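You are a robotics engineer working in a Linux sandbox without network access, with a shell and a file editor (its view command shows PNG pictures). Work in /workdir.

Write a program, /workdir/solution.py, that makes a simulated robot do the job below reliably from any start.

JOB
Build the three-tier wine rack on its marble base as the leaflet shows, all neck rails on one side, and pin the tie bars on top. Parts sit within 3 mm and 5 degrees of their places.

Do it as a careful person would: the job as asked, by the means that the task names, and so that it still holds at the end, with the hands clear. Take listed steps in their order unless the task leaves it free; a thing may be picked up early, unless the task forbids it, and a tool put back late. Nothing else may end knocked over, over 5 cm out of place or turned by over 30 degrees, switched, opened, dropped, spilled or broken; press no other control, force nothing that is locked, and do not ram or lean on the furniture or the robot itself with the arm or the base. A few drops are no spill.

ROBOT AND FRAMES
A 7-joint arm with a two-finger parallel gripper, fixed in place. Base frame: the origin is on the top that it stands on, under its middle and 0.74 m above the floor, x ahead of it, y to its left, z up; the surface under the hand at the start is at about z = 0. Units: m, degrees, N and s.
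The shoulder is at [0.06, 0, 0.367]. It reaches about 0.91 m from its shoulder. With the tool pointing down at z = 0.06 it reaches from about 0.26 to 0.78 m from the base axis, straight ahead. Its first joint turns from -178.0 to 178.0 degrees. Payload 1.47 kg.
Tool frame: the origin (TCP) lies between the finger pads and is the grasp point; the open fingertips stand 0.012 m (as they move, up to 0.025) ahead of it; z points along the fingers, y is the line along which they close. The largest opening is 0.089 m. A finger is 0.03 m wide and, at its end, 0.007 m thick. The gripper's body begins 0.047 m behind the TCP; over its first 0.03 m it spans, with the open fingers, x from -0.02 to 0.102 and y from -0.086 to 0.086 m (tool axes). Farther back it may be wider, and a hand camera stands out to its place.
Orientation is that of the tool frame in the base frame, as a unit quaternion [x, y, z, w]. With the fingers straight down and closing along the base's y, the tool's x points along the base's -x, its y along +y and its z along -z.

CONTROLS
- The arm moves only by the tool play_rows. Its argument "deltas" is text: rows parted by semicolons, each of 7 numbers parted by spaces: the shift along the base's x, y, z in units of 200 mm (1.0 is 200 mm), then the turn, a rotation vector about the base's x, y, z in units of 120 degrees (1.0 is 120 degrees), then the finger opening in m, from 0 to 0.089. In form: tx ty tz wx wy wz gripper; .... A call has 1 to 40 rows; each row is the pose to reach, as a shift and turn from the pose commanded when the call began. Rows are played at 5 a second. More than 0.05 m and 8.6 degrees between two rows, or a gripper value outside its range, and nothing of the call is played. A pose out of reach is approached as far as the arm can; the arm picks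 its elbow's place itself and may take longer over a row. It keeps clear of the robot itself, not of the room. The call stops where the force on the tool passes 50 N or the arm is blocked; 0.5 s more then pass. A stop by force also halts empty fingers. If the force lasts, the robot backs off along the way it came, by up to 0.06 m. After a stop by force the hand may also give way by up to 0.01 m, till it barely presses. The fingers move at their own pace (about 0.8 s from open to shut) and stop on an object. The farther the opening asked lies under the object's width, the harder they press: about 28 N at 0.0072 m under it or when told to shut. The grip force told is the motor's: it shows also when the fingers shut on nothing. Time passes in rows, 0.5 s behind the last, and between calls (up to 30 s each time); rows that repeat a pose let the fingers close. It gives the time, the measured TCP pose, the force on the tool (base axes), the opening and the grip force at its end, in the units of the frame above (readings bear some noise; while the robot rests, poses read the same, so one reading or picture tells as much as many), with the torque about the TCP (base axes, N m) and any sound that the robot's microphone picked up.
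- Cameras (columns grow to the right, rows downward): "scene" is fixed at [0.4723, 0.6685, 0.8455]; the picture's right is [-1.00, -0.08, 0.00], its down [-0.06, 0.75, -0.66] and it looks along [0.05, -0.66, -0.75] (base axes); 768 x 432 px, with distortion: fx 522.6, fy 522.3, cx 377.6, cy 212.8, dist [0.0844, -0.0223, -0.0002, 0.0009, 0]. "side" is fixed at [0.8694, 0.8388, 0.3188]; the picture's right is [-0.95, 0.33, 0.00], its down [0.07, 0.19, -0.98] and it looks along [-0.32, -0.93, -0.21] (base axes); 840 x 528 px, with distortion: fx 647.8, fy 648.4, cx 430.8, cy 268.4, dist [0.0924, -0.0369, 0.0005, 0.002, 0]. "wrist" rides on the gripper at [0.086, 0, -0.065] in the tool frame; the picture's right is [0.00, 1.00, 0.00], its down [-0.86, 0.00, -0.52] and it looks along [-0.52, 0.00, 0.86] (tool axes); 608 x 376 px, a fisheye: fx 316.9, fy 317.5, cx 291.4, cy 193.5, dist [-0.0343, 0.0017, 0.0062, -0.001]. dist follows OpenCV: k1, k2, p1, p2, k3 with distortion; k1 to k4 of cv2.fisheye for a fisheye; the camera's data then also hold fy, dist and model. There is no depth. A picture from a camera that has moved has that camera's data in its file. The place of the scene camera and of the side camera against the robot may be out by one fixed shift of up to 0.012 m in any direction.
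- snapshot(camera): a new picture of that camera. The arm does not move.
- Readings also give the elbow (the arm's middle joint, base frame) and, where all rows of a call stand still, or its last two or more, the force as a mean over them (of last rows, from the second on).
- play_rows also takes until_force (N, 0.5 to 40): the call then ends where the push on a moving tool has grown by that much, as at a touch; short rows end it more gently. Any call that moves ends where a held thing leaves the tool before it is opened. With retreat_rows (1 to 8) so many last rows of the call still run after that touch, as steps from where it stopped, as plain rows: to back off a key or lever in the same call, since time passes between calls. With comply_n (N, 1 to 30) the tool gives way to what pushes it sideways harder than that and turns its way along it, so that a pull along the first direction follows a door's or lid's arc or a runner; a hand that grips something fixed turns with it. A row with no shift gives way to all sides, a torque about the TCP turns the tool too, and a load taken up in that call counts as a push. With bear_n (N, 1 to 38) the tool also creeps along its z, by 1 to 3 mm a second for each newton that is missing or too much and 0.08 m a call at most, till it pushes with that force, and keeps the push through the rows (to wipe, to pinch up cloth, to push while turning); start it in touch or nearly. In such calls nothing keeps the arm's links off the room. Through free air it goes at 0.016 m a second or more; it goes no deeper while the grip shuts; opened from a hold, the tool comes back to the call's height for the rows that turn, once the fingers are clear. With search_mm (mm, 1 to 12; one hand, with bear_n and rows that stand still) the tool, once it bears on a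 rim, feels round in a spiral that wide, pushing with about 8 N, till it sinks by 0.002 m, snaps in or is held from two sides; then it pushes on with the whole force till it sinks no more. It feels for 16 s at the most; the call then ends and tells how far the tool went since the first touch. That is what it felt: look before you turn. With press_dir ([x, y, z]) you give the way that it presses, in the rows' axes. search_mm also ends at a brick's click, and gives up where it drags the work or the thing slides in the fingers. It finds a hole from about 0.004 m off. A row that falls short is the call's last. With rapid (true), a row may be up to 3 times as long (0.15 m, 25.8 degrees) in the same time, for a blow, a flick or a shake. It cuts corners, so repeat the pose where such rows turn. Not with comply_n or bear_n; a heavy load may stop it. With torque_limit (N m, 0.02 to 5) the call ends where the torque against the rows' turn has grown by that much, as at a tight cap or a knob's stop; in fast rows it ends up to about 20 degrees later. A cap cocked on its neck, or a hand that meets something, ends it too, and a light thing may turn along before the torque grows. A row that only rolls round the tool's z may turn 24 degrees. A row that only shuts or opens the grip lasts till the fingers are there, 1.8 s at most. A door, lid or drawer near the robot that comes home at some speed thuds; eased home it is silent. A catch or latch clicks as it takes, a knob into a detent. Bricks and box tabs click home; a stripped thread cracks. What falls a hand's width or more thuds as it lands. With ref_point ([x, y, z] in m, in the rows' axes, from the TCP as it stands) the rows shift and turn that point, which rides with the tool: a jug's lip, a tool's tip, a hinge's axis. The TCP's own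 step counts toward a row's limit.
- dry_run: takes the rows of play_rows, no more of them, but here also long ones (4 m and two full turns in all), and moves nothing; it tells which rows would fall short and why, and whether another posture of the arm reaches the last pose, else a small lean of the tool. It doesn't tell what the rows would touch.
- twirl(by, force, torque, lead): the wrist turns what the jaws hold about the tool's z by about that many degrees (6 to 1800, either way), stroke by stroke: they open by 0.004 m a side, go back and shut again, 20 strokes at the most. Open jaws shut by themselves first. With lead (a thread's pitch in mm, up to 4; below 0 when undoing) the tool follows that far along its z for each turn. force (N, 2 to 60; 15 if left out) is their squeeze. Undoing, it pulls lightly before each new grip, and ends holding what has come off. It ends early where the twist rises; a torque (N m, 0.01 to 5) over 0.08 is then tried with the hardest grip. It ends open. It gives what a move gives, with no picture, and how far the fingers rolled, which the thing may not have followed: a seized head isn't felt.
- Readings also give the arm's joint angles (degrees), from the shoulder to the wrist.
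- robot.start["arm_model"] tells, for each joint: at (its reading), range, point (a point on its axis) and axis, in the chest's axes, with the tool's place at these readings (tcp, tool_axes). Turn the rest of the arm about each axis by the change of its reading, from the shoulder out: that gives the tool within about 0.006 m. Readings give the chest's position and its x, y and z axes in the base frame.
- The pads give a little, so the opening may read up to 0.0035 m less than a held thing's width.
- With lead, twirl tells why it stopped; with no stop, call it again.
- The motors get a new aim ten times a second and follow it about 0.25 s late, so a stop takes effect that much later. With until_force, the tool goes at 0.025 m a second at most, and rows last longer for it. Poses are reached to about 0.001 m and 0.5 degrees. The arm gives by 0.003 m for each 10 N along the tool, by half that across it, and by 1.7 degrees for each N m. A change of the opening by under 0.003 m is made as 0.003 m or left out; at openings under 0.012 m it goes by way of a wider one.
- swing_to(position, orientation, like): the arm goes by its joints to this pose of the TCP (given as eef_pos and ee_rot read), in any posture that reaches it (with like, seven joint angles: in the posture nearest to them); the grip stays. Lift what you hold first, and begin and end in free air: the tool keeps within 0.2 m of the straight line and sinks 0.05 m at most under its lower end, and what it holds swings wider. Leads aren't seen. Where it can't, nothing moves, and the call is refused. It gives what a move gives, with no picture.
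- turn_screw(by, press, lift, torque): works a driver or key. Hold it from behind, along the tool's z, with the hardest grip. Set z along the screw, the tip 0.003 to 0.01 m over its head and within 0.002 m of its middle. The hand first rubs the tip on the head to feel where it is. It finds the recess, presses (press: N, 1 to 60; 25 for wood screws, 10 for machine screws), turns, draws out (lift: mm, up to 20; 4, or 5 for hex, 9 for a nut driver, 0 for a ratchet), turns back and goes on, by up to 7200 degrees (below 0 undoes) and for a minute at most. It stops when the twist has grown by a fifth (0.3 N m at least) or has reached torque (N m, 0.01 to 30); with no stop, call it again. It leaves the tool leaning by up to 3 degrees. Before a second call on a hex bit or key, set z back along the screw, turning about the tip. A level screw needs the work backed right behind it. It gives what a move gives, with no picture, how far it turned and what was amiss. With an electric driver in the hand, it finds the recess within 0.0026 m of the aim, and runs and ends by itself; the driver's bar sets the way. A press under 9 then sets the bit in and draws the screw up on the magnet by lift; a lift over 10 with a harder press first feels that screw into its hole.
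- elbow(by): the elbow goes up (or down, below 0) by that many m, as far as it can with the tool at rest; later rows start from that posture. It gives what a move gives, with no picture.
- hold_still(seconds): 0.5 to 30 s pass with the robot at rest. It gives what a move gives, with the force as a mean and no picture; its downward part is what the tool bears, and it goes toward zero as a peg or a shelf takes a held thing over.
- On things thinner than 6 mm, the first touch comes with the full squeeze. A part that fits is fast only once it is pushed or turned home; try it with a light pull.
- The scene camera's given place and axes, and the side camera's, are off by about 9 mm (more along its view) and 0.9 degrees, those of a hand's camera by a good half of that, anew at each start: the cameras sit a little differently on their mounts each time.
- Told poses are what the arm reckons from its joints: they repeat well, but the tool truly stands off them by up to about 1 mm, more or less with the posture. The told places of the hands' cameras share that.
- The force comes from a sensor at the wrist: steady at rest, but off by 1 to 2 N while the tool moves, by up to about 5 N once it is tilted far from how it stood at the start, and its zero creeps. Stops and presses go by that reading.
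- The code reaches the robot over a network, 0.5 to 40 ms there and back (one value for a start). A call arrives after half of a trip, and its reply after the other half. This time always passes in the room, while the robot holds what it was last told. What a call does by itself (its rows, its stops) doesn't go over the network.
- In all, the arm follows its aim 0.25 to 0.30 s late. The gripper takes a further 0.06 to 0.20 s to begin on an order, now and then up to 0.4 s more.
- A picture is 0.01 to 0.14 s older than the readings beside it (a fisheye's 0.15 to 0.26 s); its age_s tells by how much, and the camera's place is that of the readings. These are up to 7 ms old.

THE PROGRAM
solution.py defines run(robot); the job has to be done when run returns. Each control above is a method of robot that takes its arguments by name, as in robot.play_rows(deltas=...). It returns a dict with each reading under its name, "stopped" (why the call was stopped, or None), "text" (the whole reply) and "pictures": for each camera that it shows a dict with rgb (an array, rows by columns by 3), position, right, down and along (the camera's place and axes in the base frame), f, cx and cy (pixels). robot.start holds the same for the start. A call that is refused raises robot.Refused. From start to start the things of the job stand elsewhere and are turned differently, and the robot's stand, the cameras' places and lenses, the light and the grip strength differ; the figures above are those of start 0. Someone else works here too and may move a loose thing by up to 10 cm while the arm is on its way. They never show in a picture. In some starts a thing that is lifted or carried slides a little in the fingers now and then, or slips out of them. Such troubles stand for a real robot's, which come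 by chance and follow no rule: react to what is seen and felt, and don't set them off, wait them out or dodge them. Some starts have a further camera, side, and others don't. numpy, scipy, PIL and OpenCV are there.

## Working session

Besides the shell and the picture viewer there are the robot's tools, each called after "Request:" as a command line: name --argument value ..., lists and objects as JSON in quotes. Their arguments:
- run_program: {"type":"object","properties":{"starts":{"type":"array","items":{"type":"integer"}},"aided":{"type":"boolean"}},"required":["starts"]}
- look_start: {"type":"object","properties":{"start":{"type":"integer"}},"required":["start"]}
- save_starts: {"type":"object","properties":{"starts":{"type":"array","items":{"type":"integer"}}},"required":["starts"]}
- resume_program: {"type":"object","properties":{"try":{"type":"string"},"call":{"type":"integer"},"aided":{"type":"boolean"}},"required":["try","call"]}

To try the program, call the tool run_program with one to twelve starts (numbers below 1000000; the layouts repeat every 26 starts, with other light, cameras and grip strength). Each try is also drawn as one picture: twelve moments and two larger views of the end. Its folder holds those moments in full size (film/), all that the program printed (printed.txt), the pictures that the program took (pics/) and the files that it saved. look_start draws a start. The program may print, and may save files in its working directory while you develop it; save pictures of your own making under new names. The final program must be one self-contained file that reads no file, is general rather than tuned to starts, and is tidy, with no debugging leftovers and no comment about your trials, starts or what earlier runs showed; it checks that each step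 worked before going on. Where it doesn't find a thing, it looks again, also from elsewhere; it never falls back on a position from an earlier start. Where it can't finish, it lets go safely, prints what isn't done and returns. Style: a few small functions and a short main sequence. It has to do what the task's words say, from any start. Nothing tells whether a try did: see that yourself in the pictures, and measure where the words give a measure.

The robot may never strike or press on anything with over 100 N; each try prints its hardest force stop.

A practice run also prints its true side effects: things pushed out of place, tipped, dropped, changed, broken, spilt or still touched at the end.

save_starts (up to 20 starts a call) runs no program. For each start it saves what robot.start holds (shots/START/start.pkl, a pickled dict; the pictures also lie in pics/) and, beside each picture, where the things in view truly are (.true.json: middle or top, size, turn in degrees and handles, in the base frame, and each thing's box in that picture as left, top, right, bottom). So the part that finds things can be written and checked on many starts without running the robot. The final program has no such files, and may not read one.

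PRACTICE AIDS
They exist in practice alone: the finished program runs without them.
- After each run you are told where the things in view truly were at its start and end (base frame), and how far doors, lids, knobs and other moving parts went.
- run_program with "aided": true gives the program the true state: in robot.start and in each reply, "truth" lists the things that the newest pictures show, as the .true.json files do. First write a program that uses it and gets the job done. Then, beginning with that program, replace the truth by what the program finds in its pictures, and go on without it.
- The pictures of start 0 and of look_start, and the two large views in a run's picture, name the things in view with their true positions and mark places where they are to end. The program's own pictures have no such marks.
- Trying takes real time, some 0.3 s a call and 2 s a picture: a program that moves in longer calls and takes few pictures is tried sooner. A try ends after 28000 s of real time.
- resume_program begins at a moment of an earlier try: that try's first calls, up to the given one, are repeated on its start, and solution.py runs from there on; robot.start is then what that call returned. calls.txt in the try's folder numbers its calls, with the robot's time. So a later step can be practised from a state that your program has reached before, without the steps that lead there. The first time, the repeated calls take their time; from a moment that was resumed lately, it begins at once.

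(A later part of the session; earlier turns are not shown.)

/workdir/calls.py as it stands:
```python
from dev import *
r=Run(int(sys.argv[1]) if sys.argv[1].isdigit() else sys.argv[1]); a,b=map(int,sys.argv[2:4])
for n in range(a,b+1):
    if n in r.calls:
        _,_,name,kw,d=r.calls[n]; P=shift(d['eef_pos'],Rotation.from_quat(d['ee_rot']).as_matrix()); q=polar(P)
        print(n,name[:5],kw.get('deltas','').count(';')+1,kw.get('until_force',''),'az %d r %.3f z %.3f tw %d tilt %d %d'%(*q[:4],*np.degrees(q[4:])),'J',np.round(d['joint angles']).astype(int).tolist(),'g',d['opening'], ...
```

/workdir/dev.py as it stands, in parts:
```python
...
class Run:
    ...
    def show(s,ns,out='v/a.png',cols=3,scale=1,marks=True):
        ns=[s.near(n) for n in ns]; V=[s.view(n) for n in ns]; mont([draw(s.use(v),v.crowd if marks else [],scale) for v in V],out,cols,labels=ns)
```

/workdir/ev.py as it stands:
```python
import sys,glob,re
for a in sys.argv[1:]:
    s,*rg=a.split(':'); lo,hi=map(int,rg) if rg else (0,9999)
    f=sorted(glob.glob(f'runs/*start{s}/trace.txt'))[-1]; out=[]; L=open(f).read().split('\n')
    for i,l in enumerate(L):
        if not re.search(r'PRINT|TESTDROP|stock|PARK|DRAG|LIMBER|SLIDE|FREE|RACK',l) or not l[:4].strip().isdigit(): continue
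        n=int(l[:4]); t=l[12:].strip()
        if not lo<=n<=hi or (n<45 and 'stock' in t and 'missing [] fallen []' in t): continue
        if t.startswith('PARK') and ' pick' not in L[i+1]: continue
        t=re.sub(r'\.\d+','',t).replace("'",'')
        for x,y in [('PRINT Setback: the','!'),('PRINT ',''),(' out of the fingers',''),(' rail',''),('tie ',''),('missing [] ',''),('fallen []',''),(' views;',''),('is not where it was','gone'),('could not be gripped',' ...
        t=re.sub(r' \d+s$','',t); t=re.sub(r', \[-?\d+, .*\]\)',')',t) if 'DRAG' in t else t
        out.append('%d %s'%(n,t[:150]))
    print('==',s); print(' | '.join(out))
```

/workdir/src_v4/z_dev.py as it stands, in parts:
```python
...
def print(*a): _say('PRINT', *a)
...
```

View /workdir/v/a.png

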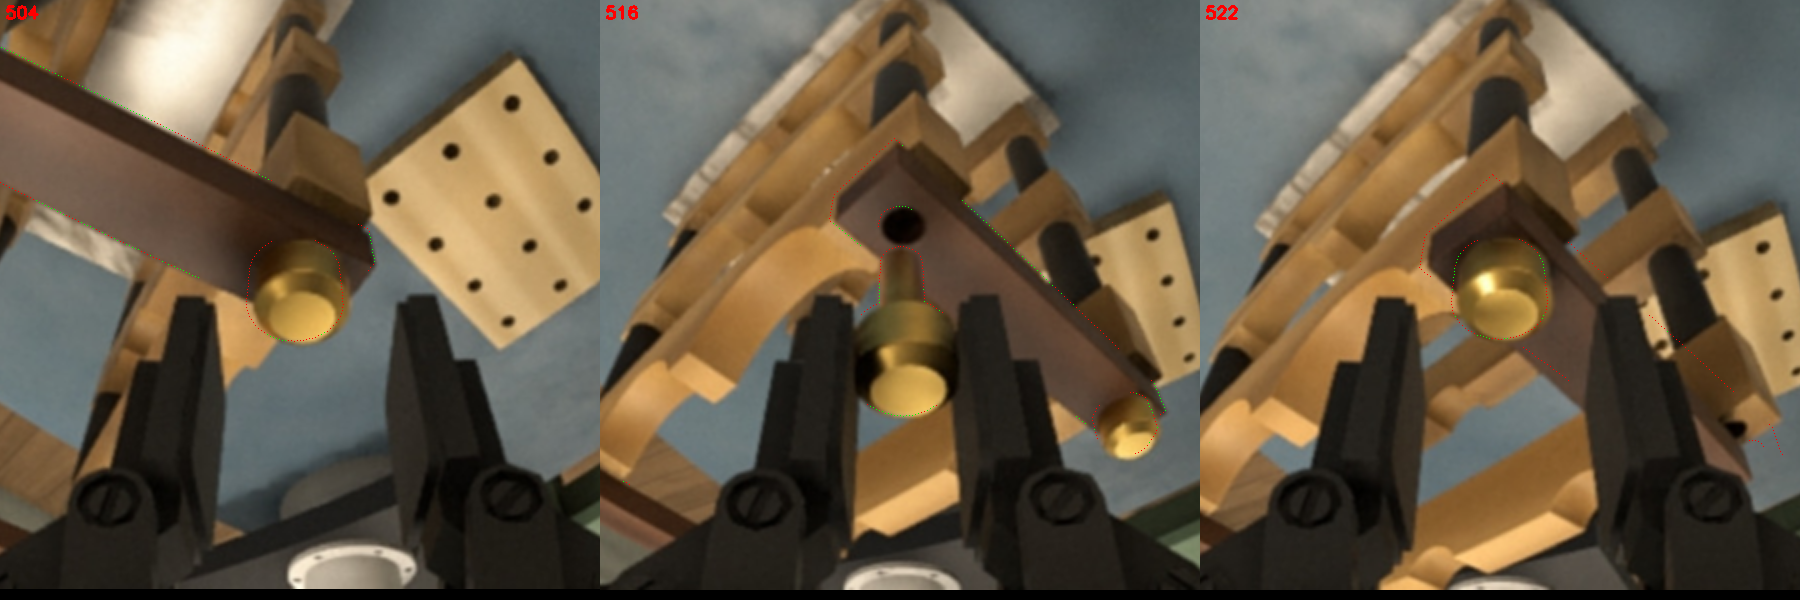

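```bash
cd /workdir && python3 calls.py 296 574 601 | cut -c1-120 | grep -v "play_ [123] "; cat > t21.py <<'E'
from dry import *
r=Run(296)
ns=[n for n in r.pics if 565<n<=610]; print(ns)
r.show(ns,cols=5,scale=0.62,marks=False)
print([(n,e[4]['heard']) for n,e in r.calls.items() if e[4].get('heard') and 560<n<630])
E
python3 t21.py
```

```text
575 play_ 5  az -27 r 0.531 z 0.317 tw 48 tilt 0 0 J [-28, 12, 0, 104, 0, 63, -49] g 0.0356  
577 play_ 12  az -21 r 0.518 z 0.419 tw 104 tilt 9 2 J [-31, 10, 6, 89, 8, 84, -109] g 0.0356  
580 play_ 19  az -26 r 0.582 z 0.420 tw 0 tilt 0 -10 J [-23, 12, -4, 90, 1, 68, -1] g 0.0888  
582 play_ 19  az -32 r 0.517 z 0.420 tw -104 tilt -9 2 J [-14, 10, -15, 89, -7, 84, 109] g 0.0888  
584 play_ 16  az -84 r 0.399 z 0.380 tw 0 tilt 0 -11 J [-41, -31, -37, 134, -23, 62, 19] g 0.0888  
585 elbow 1  az -84 r 0.400 z 0.380 tw 0 tilt 0 -11 J [-71, -25, -12, 135, -7, 58, 6] g 0.0888  ['row 1']
588 play_ 10  az -49 r 0.400 z 0.380 tw 0 tilt 0 -11 J [-52, -24, 2, 135, 1, 57, -1] g 0.0888  
590 play_ 9  az -17 r 0.400 z 0.381 tw 0 tilt 0 -12 J [-36, -26, 16, 135, 9, 58, -7] g 0.0888  
592 play_ 9  az 12 r 0.399 z 0.380 tw 0 tilt 0 -11 J [-19, -28, 27, 135, 16, 59, -13] g 0.0888  
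593 elbow 1  az 12 r 0.400 z 0.379 tw 0 tilt 0 -11 J [-6, -25, 16, 135, 9, 58, -7] g 0.0888  ['row 1']
596 play_ 17  az -45 r 0.520 z 0.400 tw 0 tilt 0 -42 J [-39, -16, -6, 140, -5, 13, 4] g 0.0888  
598 play_ 9  az -20 r 0.520 z 0.400 tw 0 tilt 0 -42 J [-22, -16, 2, 140, 0, 13, 0] g 0.0888  
600 play_ 9  az 4 r 0.520 z 0.400 tw 0 tilt 0 -41 J [-3, -16, 9, 140, 8, 14, -6] g 0.0888  
[570, 576, 579, 581, 583, 587, 589, 591, 595, 597, 599, 601, 604, 606, 610]
[(574, 'thud'), (611, 'thud')]
```

View /workdir/v/a.png

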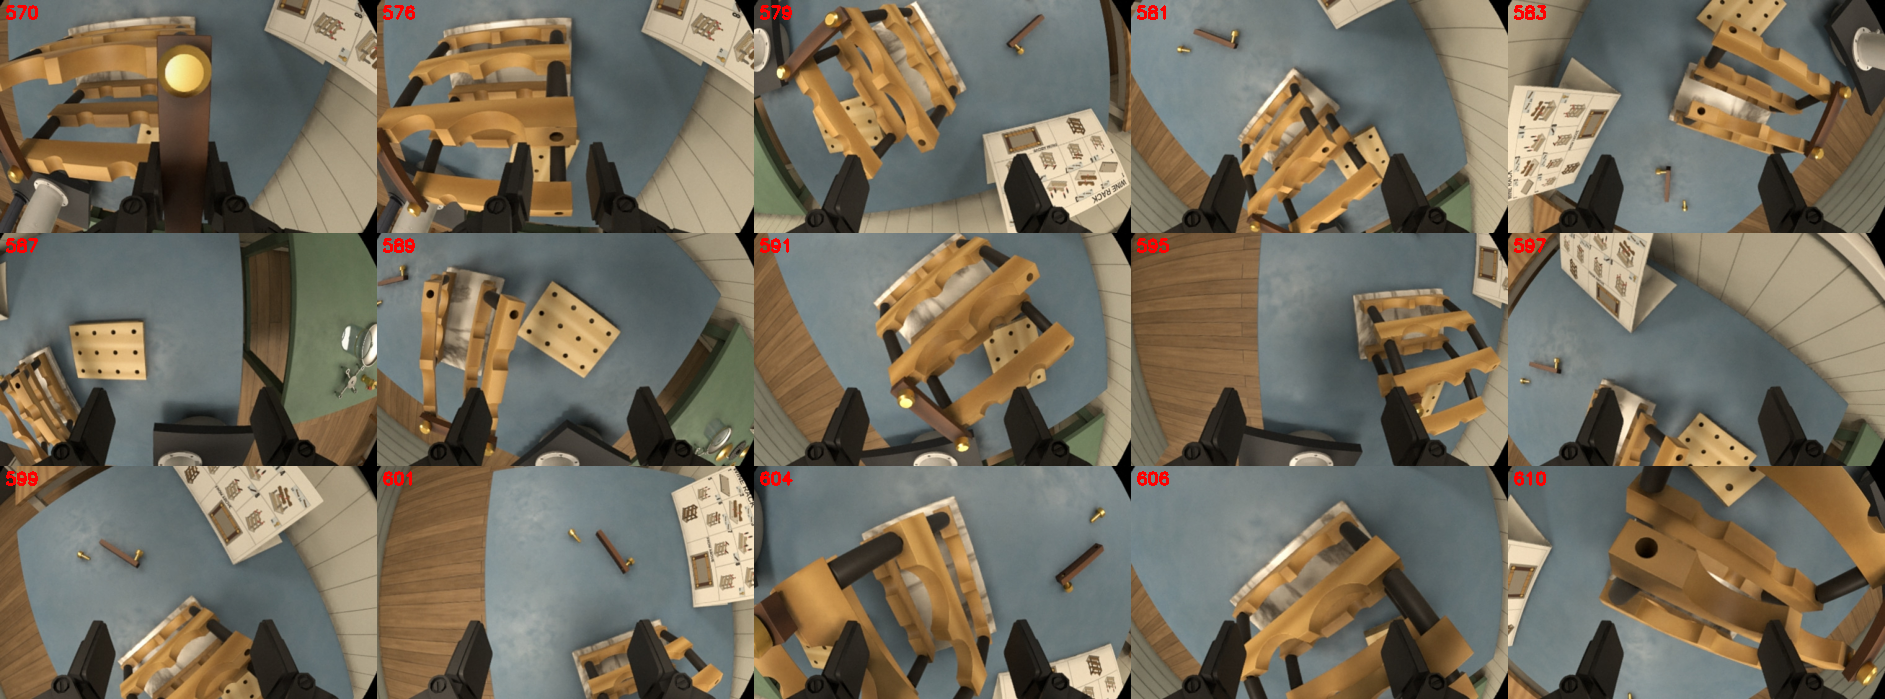

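```bash
cd /workdir && python3 ev.py 286:0:900 287:0:760 292 | cut -c1-4200
```

```text
== 286
162 DROP belly b (32 -75 180) | 164 ! belly slipped. | 171 stock 3 [(belly, (550 -57 11)), (pin, (494 -165 8))] | 171 PARK belly (550 -57 11) | 180 ! belly slipped. | 189 stock 3 [(pin, (494 -165 8)), (belly, (552 -56 11))] | 189 PARK belly (552 -56 11) | 208 PARK belly (491 -388 11) | 226 PARK belly (448 282 118) | 239 ! belly slipped. | 247 stock 2 [(pin, (494 -165 8))] | 247 PARK pin (494 -165 8) | 264 PARK pin (448 282 8) | 272 DROP pin b (218 217 87) | 274 ! pin slipped. | 283 RACK 7 -> [0, 1, 2, 3, 4, 5] | 283 stock 3 [(neck, (153 294 11)), (pin, (575 275 8))] | 283 PARK neck (153 294 11) | 286 ! neck gone. | 297 stock 3 missing [neck] [(pin, (575 275 8))] | 320 RACK 6 -> [0, 1, 2, 3, 5] | 320 stock 11 missing [post] [(pin, (575 275 8))] | 320 PARK neck (462 -21 40) | 328 DROP neck b (96 47 119) | 330 ! neck slipped. | 337 stock 3 [(pin, (575 275 8)), (neck, (536 58 31)), (post, (547 194 11))] | 337 PARK neck (536 58 31) | 353 PARK post (547 194 11) | 369 PARK pin (575 275 8) | 378 ! neck gone. | 378 FREE HAND | 385 SLIDE (-9 0 2) 2 deg | 406 SLIDE (5 -0 -1) 1 deg | 434 stock 3 [(neck, (450 281 118)), (post, (562 -290 11)), (pin, (635 267 8))] | 434 PARK pin (635 267 8) | 449 PARK pin (676 131 8) | 509 ! belly slipped. | 517 stock 2 [(neck, (450 281 118)), (post, (562 -290 11))] | 614 SLIDE (-0 0 4) 1 deg | 717 ! pin is not seen in its place. | 724 RACK 18 -> [1] | 724 stock 3 missing [neck, belly, bar, post] [(pin, (596 -275 8)), (pin, (585 -267 22))] | 743 RACK 1 -> [0, 1] | 743 stock 11 missing [neck, belly, post] [(pin, (595 -275 8)), (pin, (585 -267 22)), (neck, (257 210 25)), (post, (375 230 11)), (post, (469 149 21)), (po | 743 PARK neck (257 210 25) | 752 SLIDE (-2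 0 2) 0 deg | 757 PARK post (469 149 21) | 766 ! post nogrip. | 779 RACK 2 -> [0] | 779 stock 3 missing [bar, post, pin] [(pin, (595 -275 8)), (pin, (585 -267 22)), (neck, (564 291 11)), (post, (375 229 11)), (post, (312 198 11)), (neck,  | 795 RACK 1 -> [0, 1] | 795 stock 11 missing [belly, bar, post, pin] [(pin, (595 -275 8)), (neck, (565 291 11)), (post, (376 228 11)), (post, (312 198 11)), (neck, (347 113 11)), | 795 PARK post (468 148 20) | 802 ! post nogrip. | 809 stock 3 missing [post] [(pin, (595 -275 8)), (neck, (565 291 11)), (post, (312 196 11)), (neck, (346 115 11)), (belly, (455 140 45)), (belly, (334 13  | 828 stock 11 missing [post] [(pin, (595 -275 8)), (neck, (565 291 11)), (post, (311 196 11)), (neck, (346 115 11)), (belly, (455 140 45)), (belly, (334 13 | 828 PARK belly (455 140 45) | 844 PARK post (502 25 36) | 859 PARK post (433 -27 31) | 874 PARK belly (334 13 25) | 884 SLIDE (-24 0 0) 1 deg | 889 PARK post (469 151 21)
== 287
71 PARK belly (711 -360 20) | 88 PARK belly (700 -411 20) | 313 DROP bar b (-45 87 312) | 315 ! bar slipped. | 324 stock 3 [(bar, (370 -407 41))] | 324 DRAG bar (370 -407 41) None | 324 DRAG bar (370 -407 41) ((-52 -30 0)) | 324 take down 14 | 324 PARK belly (423 -239 244) | 338 DRAG bar (370 -407 41) None | 338 DRAG bar (370 -407 41) ((-52 -30 0)) | 338 take down 13 | 338 PARK neck (408 -347 244) | 352 DRAG bar (370 -407 41) None | 352 DRAG bar (370 -407 41) ((-52 -30 0)) | 352 take down 12 | 352 PARK post (322 -224 193) | 366 DRAG bar (370 -407 41) None | 366 DRAG bar (370 -407 41) ((-52 -30 0)) | 366 take down 11 | 366 PARK post (307 -333 193) | 380 DRAG bar (370 -407 41) None | 380 DRAG bar (370 -407 41) ((-52 -30 0)) | 380 take down 10 | 380 PARK post (524 -253 193) | 394 DRAG bar (370 -407 41) None | 394 DRAG bar (370 -407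 41) ((-52 -30 0)) | 394 take down 9 | 394 PARK post (509 -362 193) | 408 DRAG bar (370 -407 41) None | 408 DRAG bar (370 -407 41) ((-52 -30 0)) | 408 take down 8 | 408 PARK belly (423 -239 142) | 422 DRAG bar (370 -407 41) None | 422 DRAG bar (370 -407 41) ((-52 -30 0)) | 422 take down 7 | 422 PARK neck (408 -347 142) | 436 DRAG bar (370 -407 41) ((-15 -58 0)) | 448 stock 3 [(bar, (368 -418 22))] | 448 DRAG bar (368 -418 22) ((-42 -42 0)) | 460 stock 3 [(bar, (349 -428 12))] | 460 DRAG bar (349 -428 12) ((-42 -42 0)) | 472 stock 3 [(bar, (307 -469 12))] | 472 DRAG bar (307 -469 12) None | 472 DRAG bar (307 -469 12) ((52 30 0)) | 472 take down 6 | 472 PARK post (322 -224 91) | 488 DRAG bar (307 -469 12) None | 488 DRAG bar (307 -469 12) ((52 30 0)) | 488 take down 5 | 488 PARK post (307 -333 91) | 504 DRAG bar (307 -469 12) None | 504 DRAG bar (307 -469 12) ((52 30 0)) | 504 take down 4 | 504 PARK post (524 -253 91) | 512 DROP post b (121 -98 188) | 514 ! post slipped. | 523 stock 3 [(bar, (308 -470 12)), (post, (220 -208 11))] | 523 PARK post (220 -208 11) | 537 ! pin gone. | 537 FREE HAND | 559 stock 3 [(bar, (308 -470 12)), (pin, (259 -168 8))] | 559 PARK pin (259 -168 8) | 569 DROP pin b (14 177 85) | 571 ! pin slipped. | 584 stock 3 [(bar, (307 -469 12))] | 584 DRAG bar (307 -469 12) None | 584 DRAG bar (307 -469 12) ((52 30 0)) | 584 take down 3 | 584 PARK post (509 -362 91) | 597 ! pin gone. | 597 FREE HAND | 619 stock 3 [(bar, (308 -469 12)), (pin, (446 -456 8))] | 619 PARK pin (446 -456 8) | 639 DRAG bar (308 -469 12) None | 639 DRAG bar (308 -469 12) ((52 30 0)) | 639 take down 2 | 639 PARK belly (423 -239 40) | 658 DRAG bar (308 -469 12) None | 658 DRAG bar (308 -469 12) ((52 30 0)) | 658 take down 1 | 658 PARK neck (408 -347 40) | 676 DRAG bar (308 -469 12) ((52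 30 0)) | 696 stock 3 [(bar, (324 -470 12))] | 696 PARK pin (289 -570 22) | 714 DRAG bar (324 -470 12) None
== 292
83 DROP post b (-17 169 149) | 85 ! post slipped. | 94 stock 3 [(post, (292 -390 11))] | 94 PARK post (292 -390 11) | 108 PARK post (110 -477 11) | 168 DROP post b (84 86 138) | 170 ! post slipped. | 181 stock 3 [(post, (279 -237 19))] | 181 PARK post (279 -237 19) | 348 DROP neck b (133 -20 295) | 350 ! neck slipped. | 359 stock 3 [(neck, (455 -22 21)), (pin, (349 109 8))] | 359 PARK pin (349 109 8) | 377 PARK bar (156 -92 7) | 391 DRAG neck (455 -22 21) ((60 0 0)) | 396 Setback: stopped in row 6: the force on the tool passed its limit at 50 N (the readings are from after the stop); the commanded pose is now the measur | 403 stock 3 [(neck, (456 -23 23))] | 403 PARK neck (456 -23 23) | 409 ! neck gone. | 423 stock 3 [(neck, (455 -22 11))] | 423 PARK neck (455 -22 11) | 441 PARK neck (690 -0 11) | 474 SLIDE (1 0 4) 0 deg | 570 ! pin slipped. | 580 stock 3  | 619 The wine rack is built and pinned.
```

```bash
cd /workdir && wc -l src/* && ls runs | tail -30 && cat src/a_base.py src/b_view.py
```

```text
  165 src/a_base.py
   62 src/arm0.py
  145 src/b_view.py
  120 src/c_fit.py
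  377 src/d_plan.py
  210 src/e_scene.py
   97 src/f_arm.py
  356 src/g_job.py
   91 src/z_dev.py
 1623 total
016_start264
016_start265
017_start264
018_start264
019_start266
019_start267
019_start268
019_start269
019_start270
019_start271
019_start272
019_start273
019_start274
019_start278
019_start279
019_start285
020_start269
021_start269
022_start286
022_start287
022_start288
022_start289
022_start290
022_start291
022_start292
022_start293
022_start294
022_start295
022_start296
022_start297
"""Builds the three-tier wine rack on its marble base, guided by the wrist camera and by touch."""
from contextlib import suppress
from copy import copy
from dataclasses import dataclass, replace
from functools import cache
from itertools import islice, product

import cv2
import numpy as np
from numpy.linalg import inv
from scipy.spatial import cKDTree
from scipy.spatial.transform import Rotation
from scipy.special import expit

MM = 0.001
UP = np.array([0.0, 0.0, 1.0])
FLAT = np.array([1.0, 1.0, 0.0])


class Setback(Exception):
    """A step did not work and may be tried afresh."""


class Lost(Setback):
    """A thing is no longer where it was believed to be."""

    def __init__(self, reason, thing):
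        super().__init__(reason)
        self.thing = thing


class Cramped(Setback):
    """The arm has wound itself into a posture in which it cannot go on."""


class Stuck(Exception):
    """The job cannot go on."""


# ---------------------------------------------------------------- frames

def turn(axis, degrees):
    """Pose turned about its x (0), y (1) or z (2) axis."""
    c, s = np.cos(np.radians(degrees)), np.sin(np.radians(degrees))
    i, j = (axis + 1) % 3, (axis + 2) % 3
    pose = np.eye(4)
    pose[i, i], pose[i, j], pose[j, i], pose[j, j] = c, -s, s, c
    return pose


def shift(offset, axes=np.eye(3)):
    pose = np.eye(4)
    pose[:3, :3], pose[:3, 3] = axes, offset
    return pose


def nudge(step, about=np.zeros(3)):
    """Motion by a shift (step[:3]) and a rotation vector (step[3:]) about a point."""
    return shift(about + step[:3], Rotation.from_rotvec(step[3:]).as_matrix()) @ shift(-about)


def apply(pose, points):
    return np.asarray(points) @ pose[:3, :3].T + pose[:3, 3]


def heading(vector):
    return np.degrees(np.arctan2(vector[1], vector[0]))


def length(vectors):
    return np.linalg.norm(vectors, axis=-1)


def apart(a, b):
    """Distance (m) and angle (degrees) between two poses."""
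    cosine = (np.sum(a[:3, :3] * b[:3, :3]) - 1) / 2
    return length(a[:3, 3] - b[:3, 3]), np.degrees(np.arccos(np.clip(cosine, -1, 1)))


# ---------------------------------------------------------------- the parts

def dense(line, step):
    """The polyline with points at most a step apart."""
    line = np.array(line, float)
    pieces = [np.linspace(a, b, int(length(b - a) / step) + 2)[:-1] for a, b in zip(line, line[1:])]
    return np.concatenate(pieces + [line[-1:]])


def block(size_x, size_y, height, step=8):
    """Shapes are stacks of closed rings, sized in mm, with the origin in the middle of the foot."""
    ring = dense(np.array([(-1, -1), (1, -1), (1, 1), (-1, 1), (-1, -1)]) * [size_x / 2, size_y / 2], step)
    return MM * np.array([np.insert(ring, 2, z, axis=1) for z in (0, height)])


def lathe(*profile):
    angle = np.linspace(0, 2 * np.pi, 25)
    return MM * np.array([np.c_[r * np.cos(angle), r * np.sin(angle), 0 * angle + z] for r, z in dense(profile, 12)])


def rail(half_notch, depth):
    """A rail's shape and its notched top face."""
    radius = (half_notch ** 2 + depth ** 2) / (2 * depth)
    x = np.linspace(-half_notch, half_notch, 13)
    z = 40 - depth + radius - np.sqrt(radius ** 2 - x ** 2)
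    top = dense([(-118, 40), *zip(x - 43, z), *zip(x + 43, z), (118, 40)], 8)
    side = np.r_[top, dense([(118, 40), (118, 0), (-118, 0), (-118, 40)], 8)]
    rings = MM * np.array([np.insert(side, 1, y, axis=1) for y in (-11, 11)])
    return rings, rings[:, :len(top)].swapaxes(0, 1)


class Kind:
    """A sort of part; its face is the surface whose outline shows best while it stands upright."""

    def __init__(self, name, colour, rings, face=None, holes=(), is_round=False):
        self.name, self.colour, self.rings, self.is_round = name, colour, rings, is_round
        self.face = rings if face is None else face
        self.size = np.ptp(rings, axis=(0, 1))
        self.holes = np.array([(x * MM, 0, self.size[2]) for x in holes])


BASE = Kind('marble base', 'pale', block(260, 160, 20), block(259, 159, 18.9)[1:])
HOLDER = Kind('post holder', 'wood', block(200, 148, 22), block(200, 148, 22)[1:])
NECK = Kind('neck rail', 'wood', *rail(15, 10), holes=(-102, 102))
BELLY = Kind('belly rail', 'wood', *rail(35, 22), holes=(-102, 102))
BAR = Kind('tie bar', 'brown', block(138, 24, 14), holes=(-55, 55))
POST = Kind('post', 'black', lathe((2.8, 0), (5, 3), (5, 15), (11, 15), (11, 77), (5, 77), (5, 89), (2.8, 92)),
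            is_round=True)
PIN = Kind('pin', 'brass', lathe((2.8, 0), (5, 3), (5, 29.5), (10.5, 29.5), (10.5, 40.5), (7.2, 44)), is_round=True)
LEAFLET = Kind('leaflet', 'pale', block(420, 302, 2))
WALL = Kind('wall', 'pale', block(1000, 4000, 2000, 500))
SILL = Kind('window sill', 'pale', block(1054, 4000, 45, 500))
RIM = lathe((5.4, 0))[0]
SOCKETS = MM * np.array(list(product((-78, -26, 26, 78), (-52, 0, 52), (7,))))


@dataclass(eq=False)
class Thing:
    kind: Kind
    pose: np.ndarray

    @property
    def points(self):
        return apply(self.pose, self.kind.rings).reshape(-1, 3)

    @property
    def middle(self):
        return apply(self.pose, UP * self.kind.size[2] / 2)

    @property
    def long_axis(self):
        return self.pose[:3, np.argmax(self.kind.size)]

    @property
    def upright(self):
        return self.pose[2, 2] > 0.8

    @property
    def figure(self):
        """The shape that pictures are compared with, in the thing's own frame."""
        return self.kind.face if self.upright else self.kind.rings

    def is_under(self, place):
        return (np.abs(apply(inv(self.pose), place)) < self.kind.size / 2)[:2].all()


# ---------------------------------------------------------------- pictures

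# A finger's inner and outer face at each z of the tool frame, in mm.
FINGER = ((0, 7, 25), (0, 7, 16), (0, 7, 6), (0, 12, 4), (0, 14, -12), (4, 22, -18), (4, 35, -32), (4, 43, -62))
# The gamma and the colour mixes that fall most sharply at the edge of each material.
CONTRASTS = {'pale': (1.7, [(1, 0, 0)]), 'wood': (1.7, [(1, 0, -1)]), 'brown': (1.7, [(1.5, -0.8, -1), (0, -0.7, 0)]),
             'brass': (0.6, [(0.3, 0.5, -1)]), 'black': (1.7, [(-0.4, -0.4, -0.2)])}
ON_TABLE = np.diag([0.02, 0.02, 0, 0, 0, 0.1])
SLIGHTLY = np.diag([0.003, 0.003, 0.003, 0.03, 0.03, 0.03])
FIXED = np.zeros((6, 6))
FROM_NEAR, FROM_AFAR = (8, 5, 3, 2), (16, 12, 8, 5, 3, 2, 2)  # how many pixels off each round of a fit looks for edges


def fingers(opening):
    """The shapes of both fingers in the tool frame."""
    drawn_back = 0.055 - np.sqrt(0.055 ** 2 - (opening / 2 - 0.009) ** 2)
    rings = MM * np.array([[(-15, a, z), (-15, b, z), (15, b, z), (15, a, z), (-15, a, z)] for a, b, z in FINGER])
    rings += [0, opening / 2, -drawn_back]
    return rings, rings * [1, -1, 1]


def sample(image, pixels):
    """The image's values at an array of pixel positions."""
    shape = pixels.shape[:-1]
    grid = np.float32(pixels).reshape(shape[0], -1, 2)
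    return cv2.remap(image, grid, None, cv2.INTER_LINEAR).reshape(shape + image.shape[2:])


def paint(canvas, rings):
    """Fills the silhouette of a shape whose rings are given in pixels."""
    rings = np.int32(np.round(rings * 16))
    quads = np.stack([rings[:-1, :-1], rings[:-1, 1:], rings[1:, 1:], rings[1:, :-1]], 2).reshape(-1, 4, 2)
    for polygon in (rings[0], rings[-1], *quads):
        cv2.fillPoly(canvas, [polygon], 1, shift=4)
    return canvas


def grow(mask, cells):
    return cv2.dilate(np.uint8(mask), cv2.getStructuringElement(cv2.MORPH_ELLIPSE, (2 * cells + 1,) * 2))


def tones(rgb):
    """Lightness, warmth and greenness on a log scale."""
    red, green, blue = np.moveaxis(np.log(rgb + 6), -1, 0)
    return np.stack([green, red - blue, green - (red + blue) / 2], -1)


class Camera:
    """What all wrist pictures share: the table's tones, the correction of the mount and the things that may hide others."""

    def __init__(self, picture):
        found = tones(cv2.blur(np.float32(picture['rgb']), (5, 5))).reshape(-1, 3)
        found = found[found[:, 0] > 3.9]
        self.table = np.median(found[found[:, 1] < np.percentile(found[:, 1], 5) + 0.17], 0)
        self.mount, self.crowd = np.eye(4), lambda thing: []


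class View:
    """One picture of the wrist camera."""

    def __init__(self, camera, picture, tool, opening):
        self.camera, self.tool, self.opening = camera, tool, opening
        axes = np.array([picture['right'], picture['down'], picture['along']]).T
        self.told = shift(picture['position'], Rotation.from_matrix(axes).as_matrix())
        self.focus = np.array([picture['f'], picture['fy']])
        self.centre = np.array([picture['cx'], picture['cy']])
        self.angles = np.linspace(0, 1.5, 300)
        self.radii = self.angles * np.polyval([*picture['dist'][::-1], 1], self.angles ** 2)
        self.rgb = cv2.GaussianBlur(np.float32(picture['rgb']), (0, 0), 0.6)
        self.mask()

    @property
    def pose(self):
        return self.told @ self.camera.mount

    def mask(self):
        """Blanks out the rim of the lens and the fingers."""
        rows, columns = np.indices(self.rgb.shape[:2])
        hidden = np.uint8(np.hypot(columns - self.centre[0], rows - self.centre[1]) > 1.01 * self.focus[0])
        hidden[[0, -1]] = hidden[:, [0, -1]] = 1
        for finger in fingers(self.opening):
            paint(hidden, self.project(apply(self.tool, finger)))
        self.sight = 1 - grow(hidden, 5)

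    def project(self, points):
        local = apply(inv(self.pose), points)
        off_axis = length(local[..., :2]) + 1e-12
        radius = np.interp(np.arctan2(off_axis, local[..., 2]), self.angles, self.radii)
        return self.centre + self.focus * local[..., :2] * (radius / off_axis)[..., None]

    def in_sight(self, pixels):
        return sample(self.sight, pixels) > 0

    def sight_down_to(self, z):
        """The pixels in sight that no known thing above this height takes up."""
        hidden = 1 - self.sight
        for thing in self.camera.crowd(None):
            if thing.points[:, 2].max() > z and apply(inv(self.pose), thing.points)[:, 2].min() > 0:
                paint(hidden, self.project(apply(thing.pose, thing.kind.rings)))
        return 1 - hidden

    def unhidden(self, points, thing):
        """Which of the thing's points do not lie behind the box of another one."""
        clear = np.ones(len(points), bool)
        for other in self.camera.crowd(thing):
            start = (points - other.middle) @ other.pose[:3, :3]
            way = (self.told[:3, 3] - points) @ other.pose[:3, :3] + 1e-9
            middle, half = -start / way, np.abs(other.kind.size / 2 / way)
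            clear &= (middle - half).max(1, initial=0) > (middle + half).min(1, initial=1)
        return clear

    def likeness(self, colour, pixels):
        """From 0 to 1, how well these pixels suit a material."""
        light, warm, green = np.moveaxis(tones(sample(self.rgb, pixels)) - self.camera.table, -1, 0)
        table = expit((0.2 - warm) / 0.03) * expit((0.45 - light) / 0.05) * expit((0.08 - green) / 0.015)
        black = expit((-0.4 - light) / 0.1) * expit((0.58 - warm) / 0.04)
        brown = expit((-0.03 - green) / 0.01) * expit((0.15 - light) / 0.08)
        others = {'pale': expit((light + 0.1) / 0.08) * expit((0.54 - warm) / 0.03),
                  'wood': expit((warm - 0.53) / 0.04) * expit(green / 0.012) * expit((light + 0.5) / 0.2),
                  'brown': brown, 'black': black, 'brass': (1 - black) * (1 - brown)}
        return table if colour == 'table' else (1 - table) * others[colour]


def outline(view, thing, zoom=4):
    """Pixels in sight along the thing's expected outline and holes, their outward normals and their points in space."""
    points = apply(thing.pose, thing.figure)
    pixels = view.project(points)
    low, high = np.clip([pixels.min((0, 1)) - 2, pixels.max((0, 1)) + 2], 0, view.rgb.shape[1::-1])
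    canvas = paint(np.zeros(np.int32((high - low) * zoom + 1)[::-1], np.uint8), (pixels - low) * zoom)
    points = points.reshape(-1, 3)
    for hole in thing.kind.holes if thing.upright else ():
        rim = apply(thing.pose, hole + RIM)
        cv2.fillPoly(canvas, [np.int32((view.project(rim) - low) * zoom * 16)], 0, shift=4)
        points = np.r_[points, rim]
    lines = [c[:, 0] for c in cv2.findContours(canvas, cv2.RETR_LIST, cv2.CHAIN_APPROX_NONE)[0] if len(c) > 30]
    if not lines:
        return np.zeros((0, 2)), np.zeros((0, 2)), np.zeros((0, 3))
    edge = np.concatenate([c[::6] for c in lines]) / zoom + low
    along = np.concatenate([(np.roll(c, -5, 0) - np.roll(c, 5, 0))[::6] for c in lines])
    normals = along[:, ::-1] * [-1, 1] / np.maximum(length(along), 1)[:, None]
    points = points[cKDTree(view.project(points)).query(edge)[1]]
    seen = view.in_sight(edge) & view.unhidden(points, thing)
    return edge[seen], normals[seen], points[seen]
```

```bash
cd /workdir && cat src/f_arm.py
```

```text
# ---------------------------------------------------------------- the arm

class Arm:
    """The robot, moved by tool poses. Its load is the thing in the jaws, and its grip the tool in that thing's frame."""

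    def __init__(self, robot):
        self.robot, self.jaws, self.load, self.grip = robot, WIDE_OPEN, None, None
        self.note(robot.start)
        self.aim = self.pose
        self.camera = Camera(self.picture())

    def note(self, reading):
        self.pose = shift(reading['eef_pos'], Rotation.from_quat(reading['ee_rot']).as_matrix())
        self.opening, self.joints = reading['opening'], reading['joint angles']
        if self.load:
            self.load.pose = self.pose @ inv(self.grip)

    def row(self, pose):
        turning = Rotation.from_matrix(pose[:3, :3] @ self.aim[:3, :3].T).as_rotvec(degrees=True)
        return ' '.join(f'{value:.5f}' for value in (*(pose - self.aim)[:3, 3] / 0.2, *turning / 120, self.jaws))

    def call(self, control, aim, **arguments):
        """Runs a control that is to end at this pose and checks the load; returns why it stopped short, if it did."""
        try:
            reading = control(**arguments)
        except self.robot.Refused as refusal:
            raise Cramped(f'a move was refused: {refusal}') from refusal
        self.note(reading)
        stop = reading['stopped'] or next((key for key in reading if key.startswith('out of reach')), '')
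        self.aim = self.pose if stop else aim
        if self.load and ('left the tool' in stop or self.opening < width(self.load.kind, self.grip) - 0.006):
            dropped, self.load = self.load, None
            raise Lost(f'the {dropped.kind.name} slipped out of the fingers', dropped)
        return stop

    def play(self, poses, **guard):
        """Goes through the poses; returns whether it got to the last without the guard feeling a touch."""
        for chunk in (poses[first:first + 22] for first in range(0, len(poses), 22)):
            stop = self.call(self.robot.play_rows, chunk[-1], deltas=';'.join(map(self.row, chunk)), **guard)
            if 'as much as was asked' in stop:
                return False
            if stop:
                raise (Cramped if stop.startswith('out of reach') else Setback)(stop)
        return True

    def move(self, *poses, step=0.015, **guard):
        """Goes straight through these corner poses and comes to rest."""
        return self.play(route([self.aim, *poses], step) + [poses[-1]] * 2, **guard)

    def set_jaws(self, opening):
        self.jaws = opening
        self.play([self.aim] * 3)

    def raise_elbow(self):
        if abs(self.joints[2]) > 25:
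            self.note(self.robot.elbow(by=0.3))
            self.play([self.aim] * 2)

    @property
    def wrist_flipped(self):
        return abs(self.joints[4]) > 100 and self.joints[5] < -10

    def tool_pose(self, joints):
        model = self.robot.start['arm_model']
        pose = shift(model['tcp'], np.transpose(model['tool_axes']))
        for angle, at, axis, point in reversed(list(zip(joints, model['at'], model['axis'], model['point']))):
            pose = nudge(np.radians(angle - at) * np.r_[0, 0, 0, axis], np.array(point)) @ pose
        return shift(self.robot.start['chest position']) @ pose

    def swing(self, joints, halvings=3):
        """Goes by the joints to these angles; a way that is refused as a whole is gone in halves."""
        pose = self.tool_pose(joints)
        try:
            self.call(self.robot.swing_to, pose, position=pose[:3, 3].tolist(), like=joints.tolist(),
                      orientation=Rotation.from_matrix(pose[:3, :3]).as_quat().tolist())
        except Cramped:
            if not halvings:
                raise
            self.swing((joints + self.joints) / 2, halvings - 1)
            self.swing(joints, halvings - 1)

    def unwind(self, pose):
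        """Goes to the pose from a wrist that may be turned by half a turn, the way that the last joint allows."""
        start = polar(self.aim)
        start[3] -= 360 * round((start[3] + self.joints[6]) / 360)
        self.play(sweep(start, polar(pose)))
        self.raise_elbow()

    def picture(self):
        return self.robot.snapshot(camera='wrist')['pictures']['wrist']

    def look(self):
        """A view from where the arm rests in free air, which is also where later rows count from."""
        self.aim = self.pose
        return View(self.camera, self.picture(), self.pose, self.opening)
```

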